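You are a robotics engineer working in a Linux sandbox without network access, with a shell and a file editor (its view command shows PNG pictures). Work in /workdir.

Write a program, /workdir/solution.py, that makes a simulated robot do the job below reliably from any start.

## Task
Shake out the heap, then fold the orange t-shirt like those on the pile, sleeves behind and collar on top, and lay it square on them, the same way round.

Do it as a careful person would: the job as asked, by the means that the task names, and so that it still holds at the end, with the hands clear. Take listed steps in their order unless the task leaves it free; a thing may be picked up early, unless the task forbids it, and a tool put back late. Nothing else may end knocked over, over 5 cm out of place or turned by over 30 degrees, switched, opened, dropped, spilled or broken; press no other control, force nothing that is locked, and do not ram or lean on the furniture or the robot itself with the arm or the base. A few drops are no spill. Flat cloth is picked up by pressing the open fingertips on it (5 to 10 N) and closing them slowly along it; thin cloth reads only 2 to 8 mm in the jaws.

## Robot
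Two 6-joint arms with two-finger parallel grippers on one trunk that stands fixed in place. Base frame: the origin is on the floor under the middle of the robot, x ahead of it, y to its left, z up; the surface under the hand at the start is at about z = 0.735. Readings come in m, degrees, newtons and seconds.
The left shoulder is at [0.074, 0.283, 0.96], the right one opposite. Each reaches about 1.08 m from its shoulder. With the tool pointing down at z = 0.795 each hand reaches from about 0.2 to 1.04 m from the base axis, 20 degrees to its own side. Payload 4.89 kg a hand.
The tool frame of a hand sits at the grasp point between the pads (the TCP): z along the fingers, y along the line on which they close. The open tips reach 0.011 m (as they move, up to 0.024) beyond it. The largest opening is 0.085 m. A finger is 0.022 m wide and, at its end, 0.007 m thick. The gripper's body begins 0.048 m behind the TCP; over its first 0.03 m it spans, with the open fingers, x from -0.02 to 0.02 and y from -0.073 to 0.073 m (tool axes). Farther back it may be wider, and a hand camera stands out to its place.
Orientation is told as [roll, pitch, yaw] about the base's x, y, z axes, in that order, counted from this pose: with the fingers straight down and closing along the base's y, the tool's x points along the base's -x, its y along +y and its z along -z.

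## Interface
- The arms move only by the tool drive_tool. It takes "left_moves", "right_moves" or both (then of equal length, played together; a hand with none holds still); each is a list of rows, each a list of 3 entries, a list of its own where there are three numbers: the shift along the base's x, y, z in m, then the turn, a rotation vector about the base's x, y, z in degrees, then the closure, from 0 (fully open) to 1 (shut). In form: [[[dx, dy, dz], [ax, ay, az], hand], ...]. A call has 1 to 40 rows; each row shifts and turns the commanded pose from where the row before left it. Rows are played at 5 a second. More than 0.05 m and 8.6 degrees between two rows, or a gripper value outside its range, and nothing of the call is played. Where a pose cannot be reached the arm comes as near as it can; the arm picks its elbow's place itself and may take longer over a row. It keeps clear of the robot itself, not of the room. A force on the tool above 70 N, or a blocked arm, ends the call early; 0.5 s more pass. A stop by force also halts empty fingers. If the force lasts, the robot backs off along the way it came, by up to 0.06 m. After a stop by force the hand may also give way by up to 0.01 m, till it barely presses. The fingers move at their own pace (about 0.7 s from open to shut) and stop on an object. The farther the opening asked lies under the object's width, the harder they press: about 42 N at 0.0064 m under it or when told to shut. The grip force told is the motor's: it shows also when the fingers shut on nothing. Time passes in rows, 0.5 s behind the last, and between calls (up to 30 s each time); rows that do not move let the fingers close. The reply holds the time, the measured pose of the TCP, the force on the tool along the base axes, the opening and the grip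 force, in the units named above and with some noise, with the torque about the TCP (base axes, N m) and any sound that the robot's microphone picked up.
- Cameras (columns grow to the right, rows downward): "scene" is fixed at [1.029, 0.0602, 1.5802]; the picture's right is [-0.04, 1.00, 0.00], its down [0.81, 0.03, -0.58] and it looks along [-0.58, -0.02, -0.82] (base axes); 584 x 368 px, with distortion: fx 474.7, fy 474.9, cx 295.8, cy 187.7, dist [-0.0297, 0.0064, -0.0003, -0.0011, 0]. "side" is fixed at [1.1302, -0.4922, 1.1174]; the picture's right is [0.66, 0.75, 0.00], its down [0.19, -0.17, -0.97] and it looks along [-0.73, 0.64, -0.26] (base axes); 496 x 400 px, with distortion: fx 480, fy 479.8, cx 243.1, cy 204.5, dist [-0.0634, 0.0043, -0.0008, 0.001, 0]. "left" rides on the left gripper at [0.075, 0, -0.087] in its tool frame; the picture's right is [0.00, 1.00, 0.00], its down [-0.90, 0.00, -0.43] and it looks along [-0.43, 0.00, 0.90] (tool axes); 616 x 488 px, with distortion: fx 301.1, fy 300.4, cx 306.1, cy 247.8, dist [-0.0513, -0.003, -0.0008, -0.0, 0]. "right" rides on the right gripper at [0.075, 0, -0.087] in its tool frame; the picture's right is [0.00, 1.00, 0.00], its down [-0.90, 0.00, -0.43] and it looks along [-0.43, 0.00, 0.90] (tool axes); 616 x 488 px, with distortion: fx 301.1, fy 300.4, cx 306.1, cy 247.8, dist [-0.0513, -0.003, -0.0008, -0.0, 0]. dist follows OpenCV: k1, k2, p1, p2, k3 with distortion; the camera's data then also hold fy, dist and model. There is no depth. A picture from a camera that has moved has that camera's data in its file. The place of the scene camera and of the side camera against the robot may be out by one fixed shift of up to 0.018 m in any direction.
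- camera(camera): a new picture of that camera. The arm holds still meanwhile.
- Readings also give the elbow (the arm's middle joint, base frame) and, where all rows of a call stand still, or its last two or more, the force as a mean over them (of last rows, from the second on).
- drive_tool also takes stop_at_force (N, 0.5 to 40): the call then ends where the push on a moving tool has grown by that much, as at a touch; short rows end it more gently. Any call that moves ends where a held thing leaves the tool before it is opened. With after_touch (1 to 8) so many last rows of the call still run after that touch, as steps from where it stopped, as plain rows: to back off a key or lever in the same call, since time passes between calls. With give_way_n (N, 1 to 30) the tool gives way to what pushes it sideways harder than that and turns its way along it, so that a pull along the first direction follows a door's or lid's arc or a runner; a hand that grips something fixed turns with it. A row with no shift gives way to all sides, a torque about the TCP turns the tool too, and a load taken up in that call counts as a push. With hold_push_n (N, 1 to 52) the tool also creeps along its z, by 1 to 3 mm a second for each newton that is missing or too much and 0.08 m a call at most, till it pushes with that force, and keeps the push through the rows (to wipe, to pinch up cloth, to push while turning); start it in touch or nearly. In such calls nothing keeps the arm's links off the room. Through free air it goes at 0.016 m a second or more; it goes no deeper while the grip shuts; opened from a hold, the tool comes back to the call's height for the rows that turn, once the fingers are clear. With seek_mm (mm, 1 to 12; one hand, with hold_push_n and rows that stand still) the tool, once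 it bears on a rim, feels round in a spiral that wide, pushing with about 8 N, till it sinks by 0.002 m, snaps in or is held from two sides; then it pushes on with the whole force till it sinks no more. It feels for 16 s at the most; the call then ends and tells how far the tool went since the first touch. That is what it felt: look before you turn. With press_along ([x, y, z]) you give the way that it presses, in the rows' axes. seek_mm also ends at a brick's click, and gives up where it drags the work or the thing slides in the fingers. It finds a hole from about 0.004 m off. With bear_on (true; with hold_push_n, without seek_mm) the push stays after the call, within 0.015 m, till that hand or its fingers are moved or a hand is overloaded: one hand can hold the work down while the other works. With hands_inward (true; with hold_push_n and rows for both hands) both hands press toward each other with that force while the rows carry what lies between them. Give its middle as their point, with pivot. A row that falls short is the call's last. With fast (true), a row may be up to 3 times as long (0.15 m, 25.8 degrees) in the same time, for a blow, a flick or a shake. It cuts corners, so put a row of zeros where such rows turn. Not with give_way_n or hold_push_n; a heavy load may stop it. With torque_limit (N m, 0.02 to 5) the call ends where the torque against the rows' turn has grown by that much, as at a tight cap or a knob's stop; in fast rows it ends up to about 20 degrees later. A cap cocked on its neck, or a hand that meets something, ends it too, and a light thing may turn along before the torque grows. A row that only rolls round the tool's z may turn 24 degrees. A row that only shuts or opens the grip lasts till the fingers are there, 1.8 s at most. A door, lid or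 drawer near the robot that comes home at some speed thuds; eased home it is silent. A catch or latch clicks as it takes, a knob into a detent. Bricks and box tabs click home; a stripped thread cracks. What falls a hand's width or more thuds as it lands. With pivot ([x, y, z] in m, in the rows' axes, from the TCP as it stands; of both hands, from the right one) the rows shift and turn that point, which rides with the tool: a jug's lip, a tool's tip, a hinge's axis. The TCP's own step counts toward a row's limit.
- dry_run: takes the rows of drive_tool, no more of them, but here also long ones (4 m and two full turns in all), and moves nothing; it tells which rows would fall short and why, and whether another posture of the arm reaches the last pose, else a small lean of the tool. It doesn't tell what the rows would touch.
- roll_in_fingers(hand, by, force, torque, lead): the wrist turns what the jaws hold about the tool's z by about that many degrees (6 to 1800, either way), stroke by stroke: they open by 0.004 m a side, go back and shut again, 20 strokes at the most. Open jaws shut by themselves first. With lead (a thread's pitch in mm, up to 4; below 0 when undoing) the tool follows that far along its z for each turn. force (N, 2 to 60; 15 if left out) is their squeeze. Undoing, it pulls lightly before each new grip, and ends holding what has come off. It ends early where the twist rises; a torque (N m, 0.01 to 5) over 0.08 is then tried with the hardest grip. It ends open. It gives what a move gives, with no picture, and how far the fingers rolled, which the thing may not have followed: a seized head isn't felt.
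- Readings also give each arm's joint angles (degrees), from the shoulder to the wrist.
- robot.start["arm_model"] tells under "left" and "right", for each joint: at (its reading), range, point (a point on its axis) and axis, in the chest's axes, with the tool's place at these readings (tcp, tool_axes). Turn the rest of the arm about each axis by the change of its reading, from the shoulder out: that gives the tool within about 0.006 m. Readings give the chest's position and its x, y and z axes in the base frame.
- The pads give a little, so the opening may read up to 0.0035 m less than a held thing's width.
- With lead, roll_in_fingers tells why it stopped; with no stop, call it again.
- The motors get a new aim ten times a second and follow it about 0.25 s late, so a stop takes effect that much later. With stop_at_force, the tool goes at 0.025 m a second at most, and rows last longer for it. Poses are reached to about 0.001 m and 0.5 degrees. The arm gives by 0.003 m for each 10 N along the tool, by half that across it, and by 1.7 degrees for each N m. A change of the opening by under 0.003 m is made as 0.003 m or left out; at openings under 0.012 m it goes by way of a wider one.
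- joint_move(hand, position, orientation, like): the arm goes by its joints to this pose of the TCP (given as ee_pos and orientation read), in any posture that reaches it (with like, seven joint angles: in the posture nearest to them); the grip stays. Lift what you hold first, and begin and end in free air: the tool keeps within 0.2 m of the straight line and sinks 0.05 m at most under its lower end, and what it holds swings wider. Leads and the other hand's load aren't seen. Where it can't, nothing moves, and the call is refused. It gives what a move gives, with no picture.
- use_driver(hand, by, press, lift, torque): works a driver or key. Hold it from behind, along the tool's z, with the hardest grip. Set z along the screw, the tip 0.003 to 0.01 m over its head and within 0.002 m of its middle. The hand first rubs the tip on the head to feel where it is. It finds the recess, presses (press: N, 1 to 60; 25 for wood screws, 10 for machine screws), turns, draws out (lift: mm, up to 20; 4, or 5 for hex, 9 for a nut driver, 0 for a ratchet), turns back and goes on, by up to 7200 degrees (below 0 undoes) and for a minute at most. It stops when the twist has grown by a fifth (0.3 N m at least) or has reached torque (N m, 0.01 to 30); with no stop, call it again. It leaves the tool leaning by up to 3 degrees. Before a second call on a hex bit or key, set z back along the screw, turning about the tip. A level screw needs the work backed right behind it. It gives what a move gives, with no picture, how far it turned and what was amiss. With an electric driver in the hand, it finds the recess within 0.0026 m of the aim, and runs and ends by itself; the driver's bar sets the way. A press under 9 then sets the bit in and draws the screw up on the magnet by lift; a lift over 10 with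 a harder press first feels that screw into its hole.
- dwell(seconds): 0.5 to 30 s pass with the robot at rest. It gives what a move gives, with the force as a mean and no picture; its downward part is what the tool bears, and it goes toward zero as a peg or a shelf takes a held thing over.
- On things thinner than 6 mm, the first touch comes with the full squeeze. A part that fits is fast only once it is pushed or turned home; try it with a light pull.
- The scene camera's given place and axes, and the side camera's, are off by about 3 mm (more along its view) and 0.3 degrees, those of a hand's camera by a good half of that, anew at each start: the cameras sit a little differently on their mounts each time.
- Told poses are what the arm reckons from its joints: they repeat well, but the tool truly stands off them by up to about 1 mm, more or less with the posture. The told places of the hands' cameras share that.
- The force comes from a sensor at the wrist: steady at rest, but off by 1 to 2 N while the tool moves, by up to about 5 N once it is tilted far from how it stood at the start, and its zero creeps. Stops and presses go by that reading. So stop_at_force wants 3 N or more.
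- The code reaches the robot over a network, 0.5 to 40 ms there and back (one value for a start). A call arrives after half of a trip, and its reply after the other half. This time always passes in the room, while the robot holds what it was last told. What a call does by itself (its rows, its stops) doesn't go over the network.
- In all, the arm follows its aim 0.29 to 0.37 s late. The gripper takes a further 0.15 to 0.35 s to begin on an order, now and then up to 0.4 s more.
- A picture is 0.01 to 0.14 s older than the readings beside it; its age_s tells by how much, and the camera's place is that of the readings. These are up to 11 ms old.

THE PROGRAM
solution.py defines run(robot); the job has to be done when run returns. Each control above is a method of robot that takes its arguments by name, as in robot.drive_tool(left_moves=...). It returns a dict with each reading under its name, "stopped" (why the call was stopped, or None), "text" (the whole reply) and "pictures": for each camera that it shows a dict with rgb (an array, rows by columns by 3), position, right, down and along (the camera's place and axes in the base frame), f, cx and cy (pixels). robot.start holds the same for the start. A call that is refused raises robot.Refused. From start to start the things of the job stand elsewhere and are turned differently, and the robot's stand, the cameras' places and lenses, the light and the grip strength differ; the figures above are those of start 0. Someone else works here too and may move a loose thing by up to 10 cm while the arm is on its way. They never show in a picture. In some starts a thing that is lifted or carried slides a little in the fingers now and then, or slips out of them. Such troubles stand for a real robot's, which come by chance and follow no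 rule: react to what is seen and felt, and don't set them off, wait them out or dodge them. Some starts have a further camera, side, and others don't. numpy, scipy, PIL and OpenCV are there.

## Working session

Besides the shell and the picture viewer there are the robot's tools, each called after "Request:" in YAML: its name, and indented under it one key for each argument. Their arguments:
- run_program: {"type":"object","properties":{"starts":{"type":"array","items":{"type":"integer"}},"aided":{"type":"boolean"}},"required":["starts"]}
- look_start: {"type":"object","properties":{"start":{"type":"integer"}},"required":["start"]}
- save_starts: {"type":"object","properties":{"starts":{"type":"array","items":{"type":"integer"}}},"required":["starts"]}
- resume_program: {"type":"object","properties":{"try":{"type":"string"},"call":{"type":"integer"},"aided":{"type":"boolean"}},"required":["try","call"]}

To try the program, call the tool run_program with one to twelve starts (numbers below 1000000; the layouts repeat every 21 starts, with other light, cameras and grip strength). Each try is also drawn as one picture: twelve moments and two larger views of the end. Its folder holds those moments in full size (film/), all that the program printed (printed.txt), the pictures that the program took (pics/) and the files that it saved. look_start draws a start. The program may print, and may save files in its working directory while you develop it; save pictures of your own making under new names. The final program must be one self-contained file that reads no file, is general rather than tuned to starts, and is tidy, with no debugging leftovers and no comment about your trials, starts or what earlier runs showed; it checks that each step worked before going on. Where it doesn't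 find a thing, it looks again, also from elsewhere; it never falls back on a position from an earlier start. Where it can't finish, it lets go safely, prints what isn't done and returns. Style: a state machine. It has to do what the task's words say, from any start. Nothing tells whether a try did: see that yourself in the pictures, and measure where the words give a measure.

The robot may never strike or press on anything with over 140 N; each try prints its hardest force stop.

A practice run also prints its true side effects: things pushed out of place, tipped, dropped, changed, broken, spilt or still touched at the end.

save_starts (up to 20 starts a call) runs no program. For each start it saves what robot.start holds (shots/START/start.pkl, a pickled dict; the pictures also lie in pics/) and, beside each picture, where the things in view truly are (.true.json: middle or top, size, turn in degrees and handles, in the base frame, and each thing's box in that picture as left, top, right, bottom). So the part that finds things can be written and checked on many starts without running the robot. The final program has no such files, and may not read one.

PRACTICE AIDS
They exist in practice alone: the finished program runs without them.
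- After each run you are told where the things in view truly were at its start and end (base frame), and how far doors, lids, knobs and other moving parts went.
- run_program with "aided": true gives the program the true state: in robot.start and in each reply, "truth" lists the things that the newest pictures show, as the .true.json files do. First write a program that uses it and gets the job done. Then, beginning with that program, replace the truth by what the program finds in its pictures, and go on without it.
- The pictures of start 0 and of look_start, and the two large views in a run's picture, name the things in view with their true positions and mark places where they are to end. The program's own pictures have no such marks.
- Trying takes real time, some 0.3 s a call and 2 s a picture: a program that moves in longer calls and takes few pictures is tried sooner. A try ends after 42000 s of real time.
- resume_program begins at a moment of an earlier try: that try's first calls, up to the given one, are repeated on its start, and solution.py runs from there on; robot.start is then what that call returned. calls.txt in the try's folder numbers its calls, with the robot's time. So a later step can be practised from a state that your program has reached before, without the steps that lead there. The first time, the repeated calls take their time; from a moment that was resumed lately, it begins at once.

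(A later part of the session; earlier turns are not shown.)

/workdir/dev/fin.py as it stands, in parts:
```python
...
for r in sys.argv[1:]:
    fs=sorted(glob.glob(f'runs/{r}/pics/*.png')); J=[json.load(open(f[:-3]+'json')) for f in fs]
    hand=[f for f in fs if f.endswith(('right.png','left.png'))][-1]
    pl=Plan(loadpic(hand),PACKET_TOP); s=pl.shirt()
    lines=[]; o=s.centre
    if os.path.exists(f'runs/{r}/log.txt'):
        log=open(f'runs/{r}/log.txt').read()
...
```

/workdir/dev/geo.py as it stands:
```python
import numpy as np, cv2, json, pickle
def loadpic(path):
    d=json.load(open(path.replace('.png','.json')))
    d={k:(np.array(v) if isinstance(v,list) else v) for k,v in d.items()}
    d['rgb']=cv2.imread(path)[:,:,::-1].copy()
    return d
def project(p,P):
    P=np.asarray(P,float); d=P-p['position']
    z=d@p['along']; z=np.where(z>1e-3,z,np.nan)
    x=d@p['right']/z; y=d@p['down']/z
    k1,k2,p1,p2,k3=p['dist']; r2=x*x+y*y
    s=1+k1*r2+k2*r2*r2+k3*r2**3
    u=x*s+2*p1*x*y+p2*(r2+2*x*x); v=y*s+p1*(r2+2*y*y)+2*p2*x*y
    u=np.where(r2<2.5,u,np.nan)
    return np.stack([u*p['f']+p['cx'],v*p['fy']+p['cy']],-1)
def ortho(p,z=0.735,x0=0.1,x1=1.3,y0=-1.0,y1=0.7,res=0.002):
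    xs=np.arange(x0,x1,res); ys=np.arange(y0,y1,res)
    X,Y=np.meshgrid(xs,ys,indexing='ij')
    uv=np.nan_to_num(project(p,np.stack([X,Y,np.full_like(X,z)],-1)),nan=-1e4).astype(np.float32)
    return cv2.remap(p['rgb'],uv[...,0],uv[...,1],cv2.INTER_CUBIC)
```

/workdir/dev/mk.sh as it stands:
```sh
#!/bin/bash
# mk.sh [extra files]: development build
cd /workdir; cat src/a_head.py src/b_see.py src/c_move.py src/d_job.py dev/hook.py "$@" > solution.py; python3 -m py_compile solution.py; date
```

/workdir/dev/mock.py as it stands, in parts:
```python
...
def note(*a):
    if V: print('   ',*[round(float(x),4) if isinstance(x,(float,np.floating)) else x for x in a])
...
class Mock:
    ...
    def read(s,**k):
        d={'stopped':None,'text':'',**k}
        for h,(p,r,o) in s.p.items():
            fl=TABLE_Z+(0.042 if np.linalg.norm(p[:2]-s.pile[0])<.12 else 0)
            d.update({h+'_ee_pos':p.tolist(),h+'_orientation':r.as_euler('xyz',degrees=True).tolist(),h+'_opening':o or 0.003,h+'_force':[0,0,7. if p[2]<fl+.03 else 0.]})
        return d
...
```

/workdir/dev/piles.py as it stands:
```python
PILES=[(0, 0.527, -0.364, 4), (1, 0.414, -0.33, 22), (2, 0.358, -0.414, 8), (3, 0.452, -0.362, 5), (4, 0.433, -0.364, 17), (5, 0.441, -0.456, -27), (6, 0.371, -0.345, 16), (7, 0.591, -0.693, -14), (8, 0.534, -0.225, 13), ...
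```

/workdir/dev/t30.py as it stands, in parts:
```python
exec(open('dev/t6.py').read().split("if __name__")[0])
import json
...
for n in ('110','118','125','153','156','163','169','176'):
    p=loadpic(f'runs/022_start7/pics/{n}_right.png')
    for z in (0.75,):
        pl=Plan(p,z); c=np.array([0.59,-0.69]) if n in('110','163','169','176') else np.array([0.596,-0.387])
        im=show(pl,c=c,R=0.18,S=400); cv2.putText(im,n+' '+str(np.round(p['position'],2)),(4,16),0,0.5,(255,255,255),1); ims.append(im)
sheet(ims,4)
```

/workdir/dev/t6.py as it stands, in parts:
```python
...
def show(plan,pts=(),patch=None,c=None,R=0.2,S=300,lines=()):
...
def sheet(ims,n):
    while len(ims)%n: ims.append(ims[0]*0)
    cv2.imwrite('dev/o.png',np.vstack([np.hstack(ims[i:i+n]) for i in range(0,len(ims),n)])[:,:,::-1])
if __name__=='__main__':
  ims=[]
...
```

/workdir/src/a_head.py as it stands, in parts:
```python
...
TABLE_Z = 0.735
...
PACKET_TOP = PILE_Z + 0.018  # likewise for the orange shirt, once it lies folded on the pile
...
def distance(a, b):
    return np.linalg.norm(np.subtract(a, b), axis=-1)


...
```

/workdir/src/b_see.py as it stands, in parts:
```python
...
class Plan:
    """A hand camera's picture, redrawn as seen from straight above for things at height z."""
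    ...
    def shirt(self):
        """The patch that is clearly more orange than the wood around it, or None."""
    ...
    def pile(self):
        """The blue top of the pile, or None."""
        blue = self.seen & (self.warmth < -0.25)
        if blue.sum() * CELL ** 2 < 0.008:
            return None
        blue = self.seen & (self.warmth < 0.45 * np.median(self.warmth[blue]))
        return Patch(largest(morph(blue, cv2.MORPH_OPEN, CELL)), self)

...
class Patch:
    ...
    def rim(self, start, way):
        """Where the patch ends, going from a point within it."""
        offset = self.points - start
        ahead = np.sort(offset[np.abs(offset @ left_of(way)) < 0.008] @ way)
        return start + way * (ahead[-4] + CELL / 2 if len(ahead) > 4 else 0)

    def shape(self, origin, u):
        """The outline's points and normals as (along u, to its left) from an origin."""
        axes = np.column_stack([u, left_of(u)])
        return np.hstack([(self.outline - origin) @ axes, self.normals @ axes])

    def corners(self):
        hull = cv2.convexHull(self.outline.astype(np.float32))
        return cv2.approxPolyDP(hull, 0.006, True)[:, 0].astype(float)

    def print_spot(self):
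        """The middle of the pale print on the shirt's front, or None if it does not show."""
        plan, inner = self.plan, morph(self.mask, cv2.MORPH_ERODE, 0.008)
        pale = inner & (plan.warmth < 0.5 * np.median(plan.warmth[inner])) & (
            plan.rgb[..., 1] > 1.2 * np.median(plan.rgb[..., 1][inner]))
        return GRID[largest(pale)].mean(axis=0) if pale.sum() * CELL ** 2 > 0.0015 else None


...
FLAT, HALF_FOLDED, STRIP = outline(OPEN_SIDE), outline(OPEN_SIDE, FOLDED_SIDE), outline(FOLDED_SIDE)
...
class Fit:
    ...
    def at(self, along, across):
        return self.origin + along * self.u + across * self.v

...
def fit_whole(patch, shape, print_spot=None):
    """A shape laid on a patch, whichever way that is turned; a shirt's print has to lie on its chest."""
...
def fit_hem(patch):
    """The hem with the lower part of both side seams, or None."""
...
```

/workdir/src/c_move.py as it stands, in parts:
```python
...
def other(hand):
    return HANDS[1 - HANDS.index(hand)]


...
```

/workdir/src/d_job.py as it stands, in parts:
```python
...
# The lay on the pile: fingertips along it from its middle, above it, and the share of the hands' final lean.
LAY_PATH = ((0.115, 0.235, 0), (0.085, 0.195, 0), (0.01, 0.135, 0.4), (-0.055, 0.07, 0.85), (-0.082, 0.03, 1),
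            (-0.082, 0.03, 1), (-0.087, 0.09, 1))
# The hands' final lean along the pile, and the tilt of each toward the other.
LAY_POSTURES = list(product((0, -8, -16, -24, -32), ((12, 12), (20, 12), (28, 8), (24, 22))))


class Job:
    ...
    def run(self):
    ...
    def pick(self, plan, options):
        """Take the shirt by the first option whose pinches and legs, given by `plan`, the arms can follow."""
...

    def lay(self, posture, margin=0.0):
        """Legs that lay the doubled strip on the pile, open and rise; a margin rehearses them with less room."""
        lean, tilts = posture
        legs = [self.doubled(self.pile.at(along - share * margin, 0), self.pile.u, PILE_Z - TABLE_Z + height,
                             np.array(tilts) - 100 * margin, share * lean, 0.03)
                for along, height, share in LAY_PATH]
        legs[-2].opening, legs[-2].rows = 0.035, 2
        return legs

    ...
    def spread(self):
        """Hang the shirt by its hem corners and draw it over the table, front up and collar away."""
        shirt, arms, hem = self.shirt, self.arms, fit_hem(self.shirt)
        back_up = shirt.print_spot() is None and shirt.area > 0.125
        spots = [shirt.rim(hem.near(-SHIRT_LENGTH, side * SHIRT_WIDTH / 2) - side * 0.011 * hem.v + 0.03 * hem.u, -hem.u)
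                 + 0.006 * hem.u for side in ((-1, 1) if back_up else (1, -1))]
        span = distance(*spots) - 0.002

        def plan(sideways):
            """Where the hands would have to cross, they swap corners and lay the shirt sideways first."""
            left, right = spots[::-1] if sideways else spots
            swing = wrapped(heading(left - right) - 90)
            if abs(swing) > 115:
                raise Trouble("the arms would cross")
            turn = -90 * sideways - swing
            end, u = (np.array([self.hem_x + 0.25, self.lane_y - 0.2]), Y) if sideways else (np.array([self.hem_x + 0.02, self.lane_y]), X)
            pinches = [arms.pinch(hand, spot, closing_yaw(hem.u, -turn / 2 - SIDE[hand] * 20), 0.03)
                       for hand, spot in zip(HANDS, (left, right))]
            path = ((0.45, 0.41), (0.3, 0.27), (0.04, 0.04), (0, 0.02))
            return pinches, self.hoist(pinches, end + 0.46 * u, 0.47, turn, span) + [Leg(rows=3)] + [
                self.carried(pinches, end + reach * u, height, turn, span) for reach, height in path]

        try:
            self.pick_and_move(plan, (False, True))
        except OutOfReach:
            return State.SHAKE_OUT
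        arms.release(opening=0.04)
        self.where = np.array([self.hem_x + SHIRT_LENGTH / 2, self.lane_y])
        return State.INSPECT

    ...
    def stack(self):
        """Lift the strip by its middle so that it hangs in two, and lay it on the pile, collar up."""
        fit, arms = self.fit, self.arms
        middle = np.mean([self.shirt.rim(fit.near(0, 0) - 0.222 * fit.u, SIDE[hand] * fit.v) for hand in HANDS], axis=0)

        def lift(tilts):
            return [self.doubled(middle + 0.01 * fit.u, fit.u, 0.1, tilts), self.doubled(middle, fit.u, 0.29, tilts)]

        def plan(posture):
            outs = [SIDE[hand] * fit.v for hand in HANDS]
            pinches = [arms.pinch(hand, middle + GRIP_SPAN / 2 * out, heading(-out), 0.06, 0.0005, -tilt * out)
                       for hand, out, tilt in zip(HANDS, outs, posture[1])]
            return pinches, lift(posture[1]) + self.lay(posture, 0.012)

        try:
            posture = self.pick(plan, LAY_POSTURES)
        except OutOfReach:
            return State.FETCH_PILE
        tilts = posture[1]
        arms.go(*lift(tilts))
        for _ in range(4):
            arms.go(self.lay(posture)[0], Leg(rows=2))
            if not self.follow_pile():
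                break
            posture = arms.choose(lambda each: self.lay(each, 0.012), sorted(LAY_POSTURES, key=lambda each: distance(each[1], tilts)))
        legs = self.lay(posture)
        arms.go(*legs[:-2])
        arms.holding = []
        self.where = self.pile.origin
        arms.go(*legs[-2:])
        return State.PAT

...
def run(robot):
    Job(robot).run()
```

View /workdir/runs/023_start16/film.png

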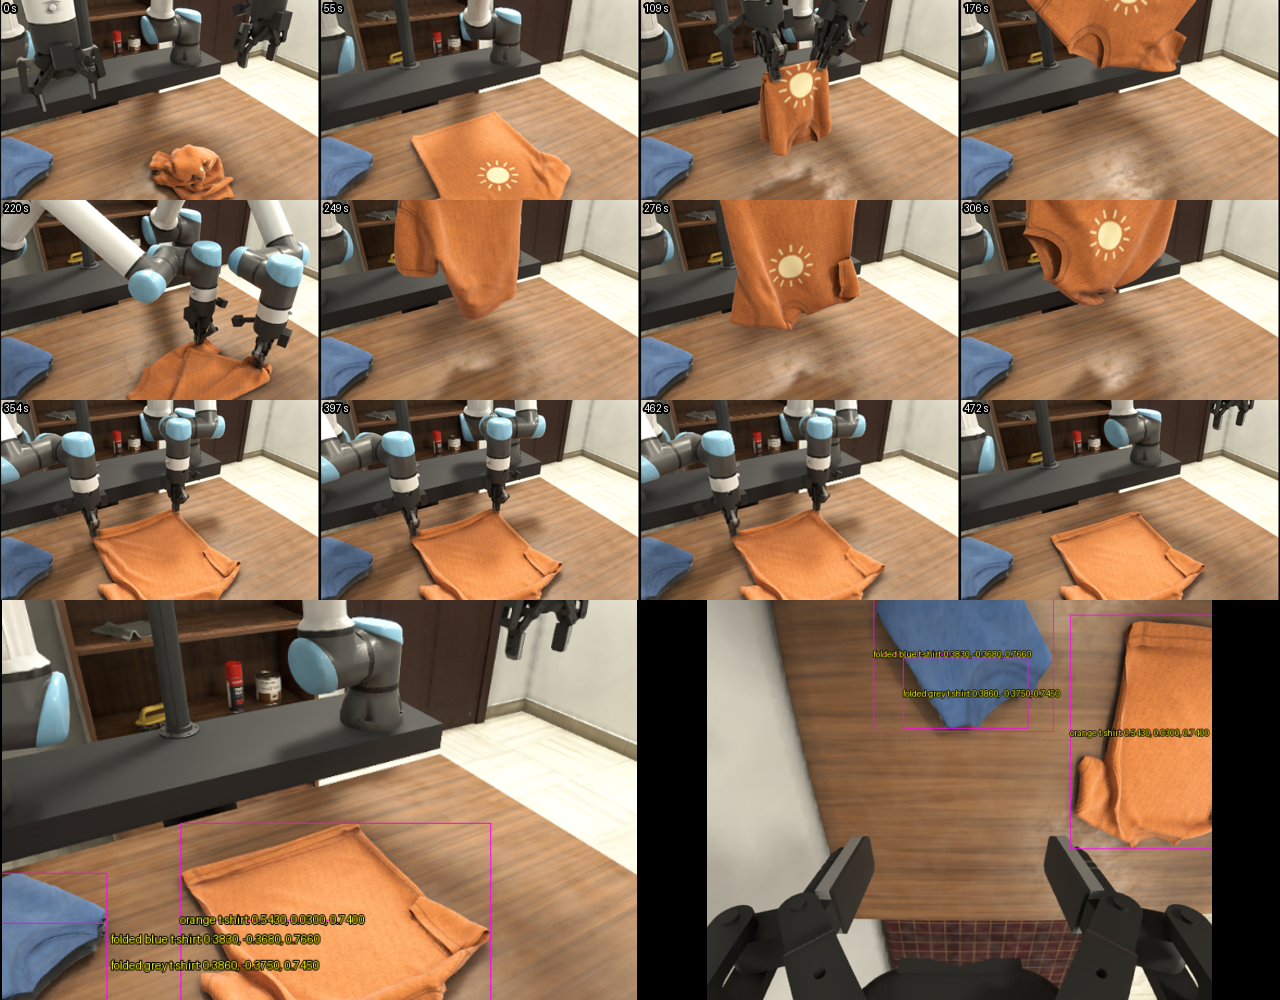

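```bash
cd /workdir && grep -l "leant" runs/02[23]*/log.txt; cat > dev/st.py <<'EOF'
# st.py run...: plan views at flat, half folded, strip, packet
exec(open('dev/t6.py').read().split("if __name__")[0])
import re,json,os
ims=[]; S=int(os.environ.get('S',300))
for r in sys.argv[1:]:
    log=open(f'runs/{r}/log.txt').read()
    fs=sorted(glob.glob(f'runs/{r}/pics/*.png')); got={}
    for f in fs:
        if not f.endswith(('left.png','right.png')): continue
        j=json.load(open(f[:-3]+'json'))
        if j['position'][2]<1.3 or int(f.split('/')[-1][:3])<20: continue
        pl=Plan(loadpic(f),TABLE_Z+0.004); s=pl.shirt()
        if not s or not s.whole: continue
        k=0 if s.area>0.125 else 1 if s.area>0.095 and 0 in got else 2 if s.area>0.06 and 1 in got else None
        if k is not None and k not in got:
            fit=fit_whole(s,(FLAT,HALF_FOLDED,STRIP)[k],s.print_spot())
            got[k]=show(pl,c=fit.at(-0.215,0),R=0.26,S=S,lines=[fit.origin+fit.shape[:,:2]@np.vstack([fit.u,fit.v])])
        if len(got)==3: break
    hand=[f for f in fs if f.endswith(('right.png','left.png'))][-1]
    pl=Plan(loadpic(hand),PACKET_TOP); s=pl.shirt(); got[3]=show(pl,c=s.centre,R=0.16,S=S); cv2.putText(got[3],r,(4,16),0,0.55,(255,255,255),1)
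    ims+=[got.get(k,got[3]*0) for k in range(4)]
sheet(ims,8 if len(ims)>16 else 4)
EOF
S=250 python3 dev/st.py 023_start{1015,2044,3,4,9,13,14,15,18,19,5004} 022_start{7,8,10,1,17}
python3 - <<'EOF'
import re,glob,numpy as np
for f in sorted(glob.glob('/workdir/runs/023*/log.txt')):
    log=open(f).read()
    m=re.findall(r'^at \[\s*(\S+)\s+(\S+?)\s*\] (\S+)',log,re.M)
    if not m: continue
    o=np.array(m[-1][:2],float); a=np.radians(float(m[-1][2])); A=np.array([[np.cos(a),np.sin(a)],[-np.sin(a),np.cos(a)]])
    t=eval([l for l in log.split('\n') if 'truth' in l][-1].split('truth')[1])
    print(f.split('/')[3],(A@(np.array(t['neck'][:2])-o)).round(3),[tuple((A@(np.array(c[:2])-o)).round(3).tolist()) for c in t['own_corners']],t['top_z'])
EOF
```

```text
runs/023_start5004/log.txt
023_start1015 [ 0.099 -0.025] [(0.056, 0.031), (0.047, -0.057), (0.029, -0.01), (0.021, 0.01)] 0.822
023_start13 [ 0.104 -0.021] [(0.066, 0.051), (0.055, -0.051), (0.027, -0.034), (0.016, 0.006)] 0.819
023_start14 [0.101 0.005] [(0.06, 0.039), (0.048, -0.047), (0.027, 0.034), (0.042, -0.024)] 0.817
023_start15 [0.104 0.005] [(0.064, 0.04), (0.05, -0.042), (0.048, -0.057), (0.017, -0.011)] 0.822
023_start18 [0.095 0.011] [(0.071, 0.052), (0.056, -0.07), (0.022, -0.03), (0.034, -0.014)] 0.824
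023_start19 [0.109 0.004] [(0.055, 0.037), (0.029, -0.037), (0.007, -0.02), (0.016, 0.02)] 0.82
023_start2044 [0.106 0.001] [(0.078, 0.044), (0.047, -0.075), (0.048, 0.02), (0.05, -0.027)] 0.825
023_start3 [ 0.096 -0.018] [(0.061, 0.04), (0.064, -0.051), (0.015, 0.015), (0.031, -0.018)] 0.819
023_start4 [ 0.098 -0.019] [(0.047, 0.026), (0.066, -0.04), (0.026, 0.008), (0.023, 0.026)] 0.823
023_start5004 [ 0.092 -0.003] [(0.07, 0.034), (0.054, -0.055), (0.027, -0.036), (0.026, -0.006)] 0.824
023_start9 [ 0.1   -0.005] [(0.066, 0.041), (0.051, -0.039), (0.031, -0.008), (0.017, 0.019)] 0.819
```

View /workdir/dev/o.png

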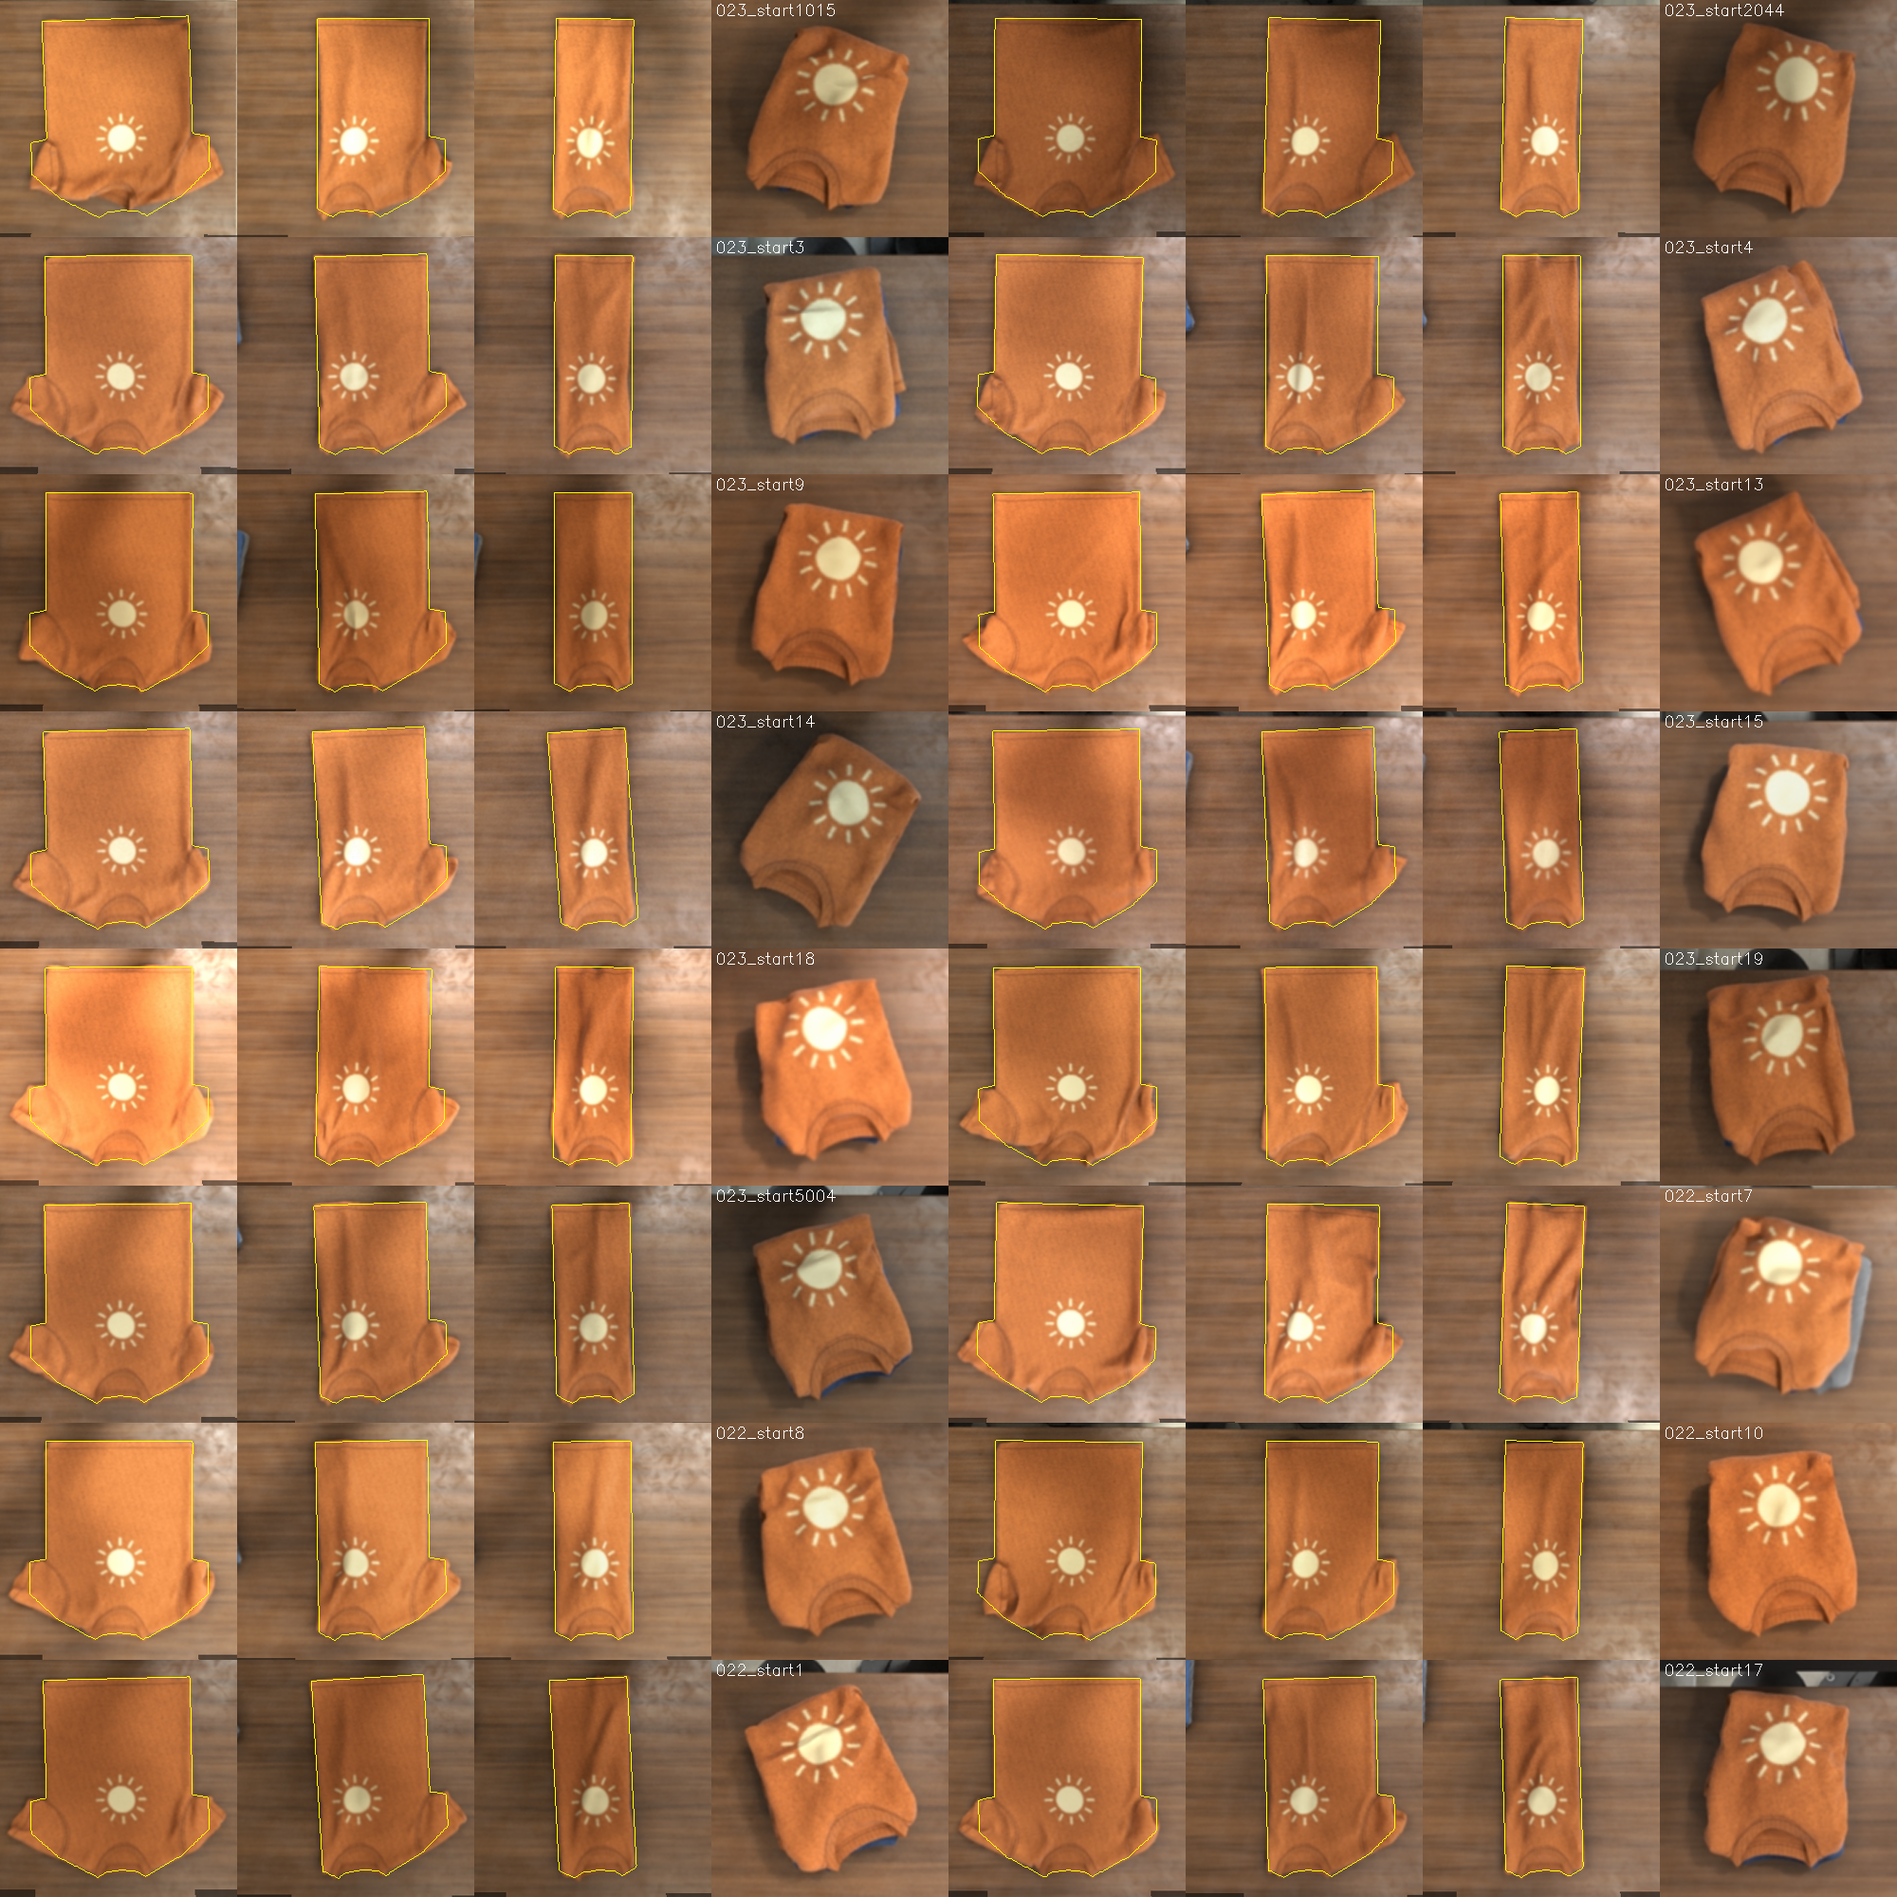

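```bash
cd /workdir && cat > dev/seq.py <<'EOF'
# seq.py run [first]: all inspection plan views of a run
exec(open('dev/t6.py').read().split("if __name__")[0])
import re,json,os
ims=[]; S=int(os.environ.get('S',330)); r=sys.argv[1]; first=int(sys.argv[2]) if len(sys.argv)>2 else 6
for f in sorted(glob.glob(f'runs/{r}/pics/*.png')):
    n=int(f.split('/')[-1][:3])
    if not f.endswith(('left.png','right.png')) or n<first: continue
    j=json.load(open(f[:-3]+'json'))
    if j['position'][2]<1.2 or j['along'][2]>-0.9: continue
    pl=Plan(loadpic(f),TABLE_Z+0.004); s=pl.shirt()
    if not s: continue
    h=fit_hem(s); pts=[(c,(0,255,255)) for c in s.corners()]
    im=show(pl,pts,c=s.centre,R=0.33,S=S,lines=[h.origin+h.shape[:,:2]@np.vstack([h.u,h.v])] if h else [])
    cv2.putText(im,f'{n} A{s.area:.3f} c{s.centre.round(2)}',(4,16),0,0.5,(255,255,255),1); ims.append(im)
sheet(ims,5)
EOF
python3 dev/seq.py 023_start16 120; awk '/== RECOVER/{p=1} p' runs/023_start16/log.txt | grep -A12 "== SPREAD" | grep -v truth | head -40 | cut -c1-250
```

```text
== SPREAD
   dry right hand would fall short: row 7, 8, 9 (row 7: the arm would meet the other arm; short by 0.076 m and 13.0 degrees; another posture of the arm reaches the last pose)
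   dry right hand would fall short: row 8, 9, 10 (row 8: the arm would meet the other arm; short by 0.076 m and 13.0 degrees; another posture of the arm reaches the last pose)
== SHAKE_OUT
option (0, 0) 0
 #219 t=241.0 r5 l[ 0.71  -0.135  0.827][ 0  0 31] Fz-0.3 o42.5 g0 r[ 0.482 -0.101  0.829][  0   0 -33] Fz0.0 o41.9 g0 
 #222 t=242.4 r17 l[ 0.71  -0.136  0.76 ][ 0  0 31] Fz5.2 o42.5 g1 r[ 0.482 -0.1    0.76 ][  0   0 -33] Fz3.3 o41.9 g0 
 #223 t=243.3 r16 l[ 0.71  -0.136  0.76 ][ 0  0 31] Fz5.8 o42.5 g1 r[ 0.483 -0.1    0.76 ][  0   0 -33] Fz5.6 o42.5 g0 
 #224 t=244.9 r33 l[ 0.71  -0.136  0.762][ 0  0 31] Fz5.8 o4.0 g44 r[ 0.483 -0.101  0.762][  0   0 -33] Fz7.9 o4.9 g6 
 #225 t=248.9 r77 l[0.509 0.158 1.28 ][  0   0 130] Fz-0.9 o4.0 g44 r[ 0.51  -0.093  1.28 ][ 0  0 66] Fz-0.1 o1.6 g44 
 #228 t=250.2 r22 l[0.51  0.166 1.279][  0   1 130] Fz-0.4 o4.0 g44 r[ 0.51  -0.099  1.28 ][ 0  0 66] Fz-0.1 o1.6 g44 stopped in row 1 (left hand): the force on the tool changed by as much as was asked; the commanded pose now lies on the row's line, 
--
== SPREAD
   dry right hand would fall short: row 7, 8, 9 (row 7: the arm would meet the other arm; short by 0.063 m and 11.0 degrees; another posture of the arm reaches the last pose)
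   dry right hand would fall short: row 8, 9, 10 (row 8: the arm would meet the other arm; short by 0.063 m and 11.0 degrees; another posture of the arm reaches the last pose)
== SHAKE_OUT
option (0, 0) 0
 #269 t=293.1 r6 l[ 0.704 -0.117  0.828][ 0  0 30] Fz-0.9 o42.5 g0 r[ 0.425 -0.125  0.828][  0   0 -40] Fz0.1 o41.9 g0 
 #272 t=294.6 r17 l[ 0.704 -0.118  0.76 ][ 0  0 30] Fz5.3 o42.5 g0 r[ 0.426 -0.124  0.761][  0   0 -40] Fz11.1 o42.8 g2 
 #273 t=295.4 r16 l[ 0.704 -0.118  0.76 ][ 0  0 30] Fz5.5 o42.5 g1 r[ 0.426 -0.124  0.762][  0   0 -40] Fz9.1 o42.8 g1 
 #274 t=297.2 r36 l[ 0.704 -0.117  0.762][ 0  0 30] Fz6.3 o5.6 g12 r[ 0.426 -0.124  0.764][  0   0 -40] Fz7.4 o3.2 g43 
 #275 t=302.1 r97 l[0.51  0.172 1.279][  0   0 119] Fz-0.6 o4.3 g44 r[ 0.511 -0.108  1.279][ 0  0 49] Fz-0.1 o3.2 g43 
 #278 t=304.0 r34 l[0.51  0.192 1.28 ][  0   0 119] Fz-0.9 o4.3 g44 r[ 0.509 -0.129  1.279][ 0  0 49] Fz-0.1 o3.2 g44 stopped in row 2 (right hand): the force on the tool changed by as much as was asked; the commanded pose now lies on the row's line,
--
== SPREAD
option False 0
 #292 t=321.8 r6 l[0.732 0.194 0.828][0 0 0] Fz0.5 o30.1 g0 r[0.435 0.199 0.83 ][0 0 0] Fz0.1 o30.4 g0 
 #295 t=323.3 r14 l[0.732 0.194 0.762][0 0 0] Fz6.4 o30.4 g0 r[0.435 0.199 0.763][0 0 0] Fz6.5 o30.4 g1 
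 #296 t=325.1 r36 l[0.733 0.194 0.763][0 0 0] Fz7.5 o2.9 g44 r[0.436 0.2   0.763][0 0 0] Fz8.1 o3.2 g44 
 #297 t=333.1 r149 l[0.36  0.182 0.779][ 0  0 91] Fz-0.1 o2.9 g44 r[ 0.36  -0.114  0.78 ][ 0  0 91] Fz0.3 o3.2 g44 
 #300 t=335.4 r25 l[0.36  0.182 0.83 ][ 0  0 91] Fz-0.7 o40.0 g0 r[ 0.36  -0.115  0.831][ 0  0 91] Fz-0.7 o40.3 g0 
== INSPECT
 #302 t=338.6 r6 l[0.618 0.034 1.239][0 9 0] Fz-0.2 o85.1 g0 r[ 0.519 -0.38   1.081][0 0 0] Fz-0.1 o85.1 g0 
LOCATE_PILE area 0.1198 error 0.0188 [ 0.323 -0.069] -151.1157 print None [-0.44   0.005 -0.218  0.233]
--
== SPREAD
option False 0
 #305 t=343.1 r7 l[0.348 0.182 0.829][  0   0 -90] Fz-0.2 o30.1 g0 r[ 0.35  -0.119  0.831][ 0  0 90] Fz0.4 o30.1 g0 
 #308 t=344.6 r12 l[0.349 0.182 0.762][  0   0 -89] Fz6.6 o30.4 g1 r[ 0.351 -0.119  0.762][ 0  0 90] Fz7.1 o30.1 g1 
 #309 t=346.2 r29 l[0.349 0.181 0.763][  0   0 -89] Fz8.2 o3.2 g44 r[ 0.352 -0.119  0.763][ 0  0 90] Fz7.4 o3.2 g43 
```

View /workdir/dev/o.png

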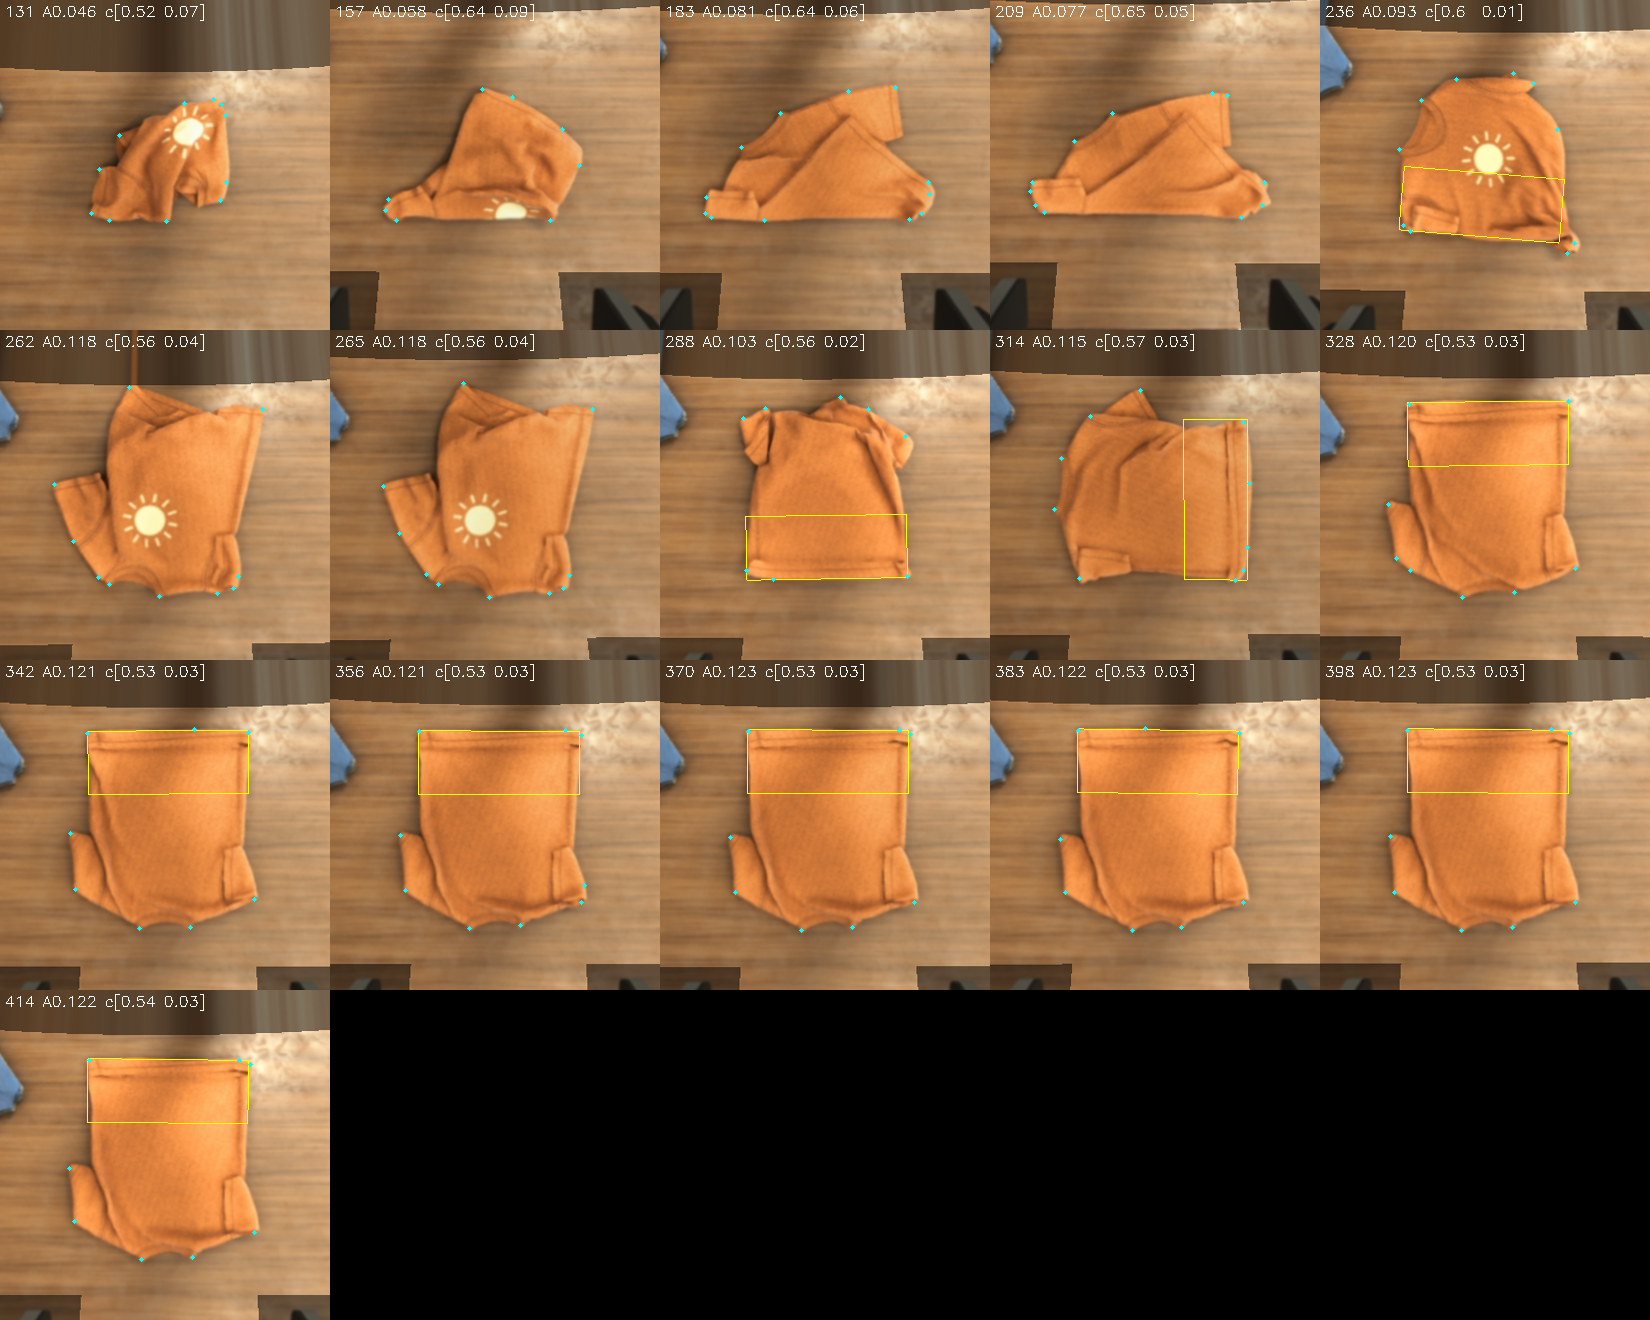

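```bash
cd /workdir && python3 - <<'EOF'
s=open('src/d_job.py').read()
s=s.replace('''LAY_PATH = ((0.115, 0.235, 0), (0.085, 0.195, 0), (0.01, 0.135, 0.4), (-0.055, 0.07, 0.85), (-0.082, 0.03, 1),
            (-0.082, 0.03, 1), (-0.087, 0.09, 1))
# The hands' final lean along the pile, and the tilt of each toward the other.
LAY_POSTURES = list(product((0, -8, -16, -24, -32), ((12, 12), (20, 12), (28, 8), (24, 22))))
''','''LAY_PATH = ((0.13, 0.235, 0), (0.12, 0.195, 0), (0.035, 0.135, 0.4), (-0.04, 0.07, 0.85), (-0.078, 0.03, 1),
            (-0.078, 0.03, 1), (-0.083, 0.09, 1))
FOLD_LINE = 0.222
''')
s=s.replace('''    def lay(self, posture, margin=0.0):''','''    def lay_postures(self):
        """The hands' final lean along the pile and the tilt of each toward the other, the most upright first.

        The nearer the pile is to the robot, the more they have to lean to keep off its shoulder.
        """
        least = np.clip(500 * (self.pile.at(-0.09, 0.05)[0] - 0.335), -32, 0)
        return list(product(np.arange(least, -41, -8), ((12, 12), (20, 12), (28, 8), (24, 22))))

    def lay(self, posture, margin=0.0):''')
s=s.replace("self.pick(plan, LAY_POSTURES)","self.pick(plan, self.lay_postures())")
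s=s.replace("sorted(LAY_POSTURES, key","sorted(self.lay_postures(), key")
s=s.replace("- 0.222 * fit.u","- FOLD_LINE * fit.u")
s=s.replace('''back_up = shirt.print_spot() is None and shirt.area > 0.125''','''back_up = shirt.print_spot() is None and (shirt.rim(hem.at(-0.4, 0), hem.u) - hem.origin) @ hem.u > -0.075''')
open('src/d_job.py','w').write(s)
EOF
cat > dev/v1.py <<'EOF'
exec(open('/workdir/dev/piles.py').read()) if False else None
PILES_XY=[(0.527,-0.364),(0.414,-0.33),(0.358,-0.414),(0.452,-0.362),(0.433,-0.364),(0.441,-0.456),(0.371,-0.345),(0.591,-0.693),(0.534,-0.225),(0.527,-0.263),(0.616,-0.439),(0.409,-0.495),(0.439,-0.522),(0.418,-0.387),(0.411,-0.433),(0.509,-0.371),(0.383,-0.368),(0.346,-0.361),(0.488,-0.445),(0.451,-0.432)]
def layout(job):
    t=[t for t in job.robot.start['truth'] if 'blue' in t['name']]
    return int(np.argmin(distance(PILES_XY,job.pile.origin)))
_survey=Job.survey
def _s(job):
    r=_survey(job); k=int(np.argmin(distance(PILES_XY,job.pile.origin))); variant(job,k); return r
Job.survey=_s
def variant(job,k):
    global FOLD_LINE, LAY_PATH
    if k in (16,2,0,12,10,13):
        FOLD_LINE=0.212; note('variant B')
    else: note('variant A')
EOF
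sed -i '1d' dev/v1.py; sed -i '/^def layout/,/return int/d' dev/v1.py; cat dev/v1.py; dev/mk.sh dev/v1.py; python3 dev/mock.py 16 10 2; python3 -c "
print([ (k+21*(100+7*i)) for i,k in enumerate((16,2,0,12,10,13,6,5,1,17,11,18))])"
```

```text
PILES_XY=[(0.527,-0.364),(0.414,-0.33),(0.358,-0.414),(0.452,-0.362),(0.433,-0.364),(0.441,-0.456),(0.371,-0.345),(0.591,-0.693),(0.534,-0.225),(0.527,-0.263),(0.616,-0.439),(0.409,-0.495),(0.439,-0.522),(0.418,-0.387),(0.411,-0.433),(0.509,-0.371),(0.383,-0.368),(0.346,-0.361),(0.488,-0.445),(0.451,-0.432)]
_survey=Job.survey
def _s(job):
    r=_survey(job); k=int(np.argmin(distance(PILES_XY,job.pile.origin))); variant(job,k); return r
Job.survey=_s
def variant(job,k):
    global FOLD_LINE, LAY_PATH
    if k in (16,2,0,12,10,13):
        FOLD_LINE=0.212; note('variant B')
    else: note('variant A')
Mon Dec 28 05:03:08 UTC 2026
The shirt lies folded on the pile.
16 98 42 shake_out spread fold_right fold_left stack
The shirt lies folded on the pile.
10 102 43 shake_out spread fold_right fold_left stack
The shirt lies folded on the pile.
2 99 42 shake_out spread fold_right fold_left stack
[2116, 2249, 2394, 2553, 2698, 2848, 2988, 3134, 3277, 3440, 3581, 3735]
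```

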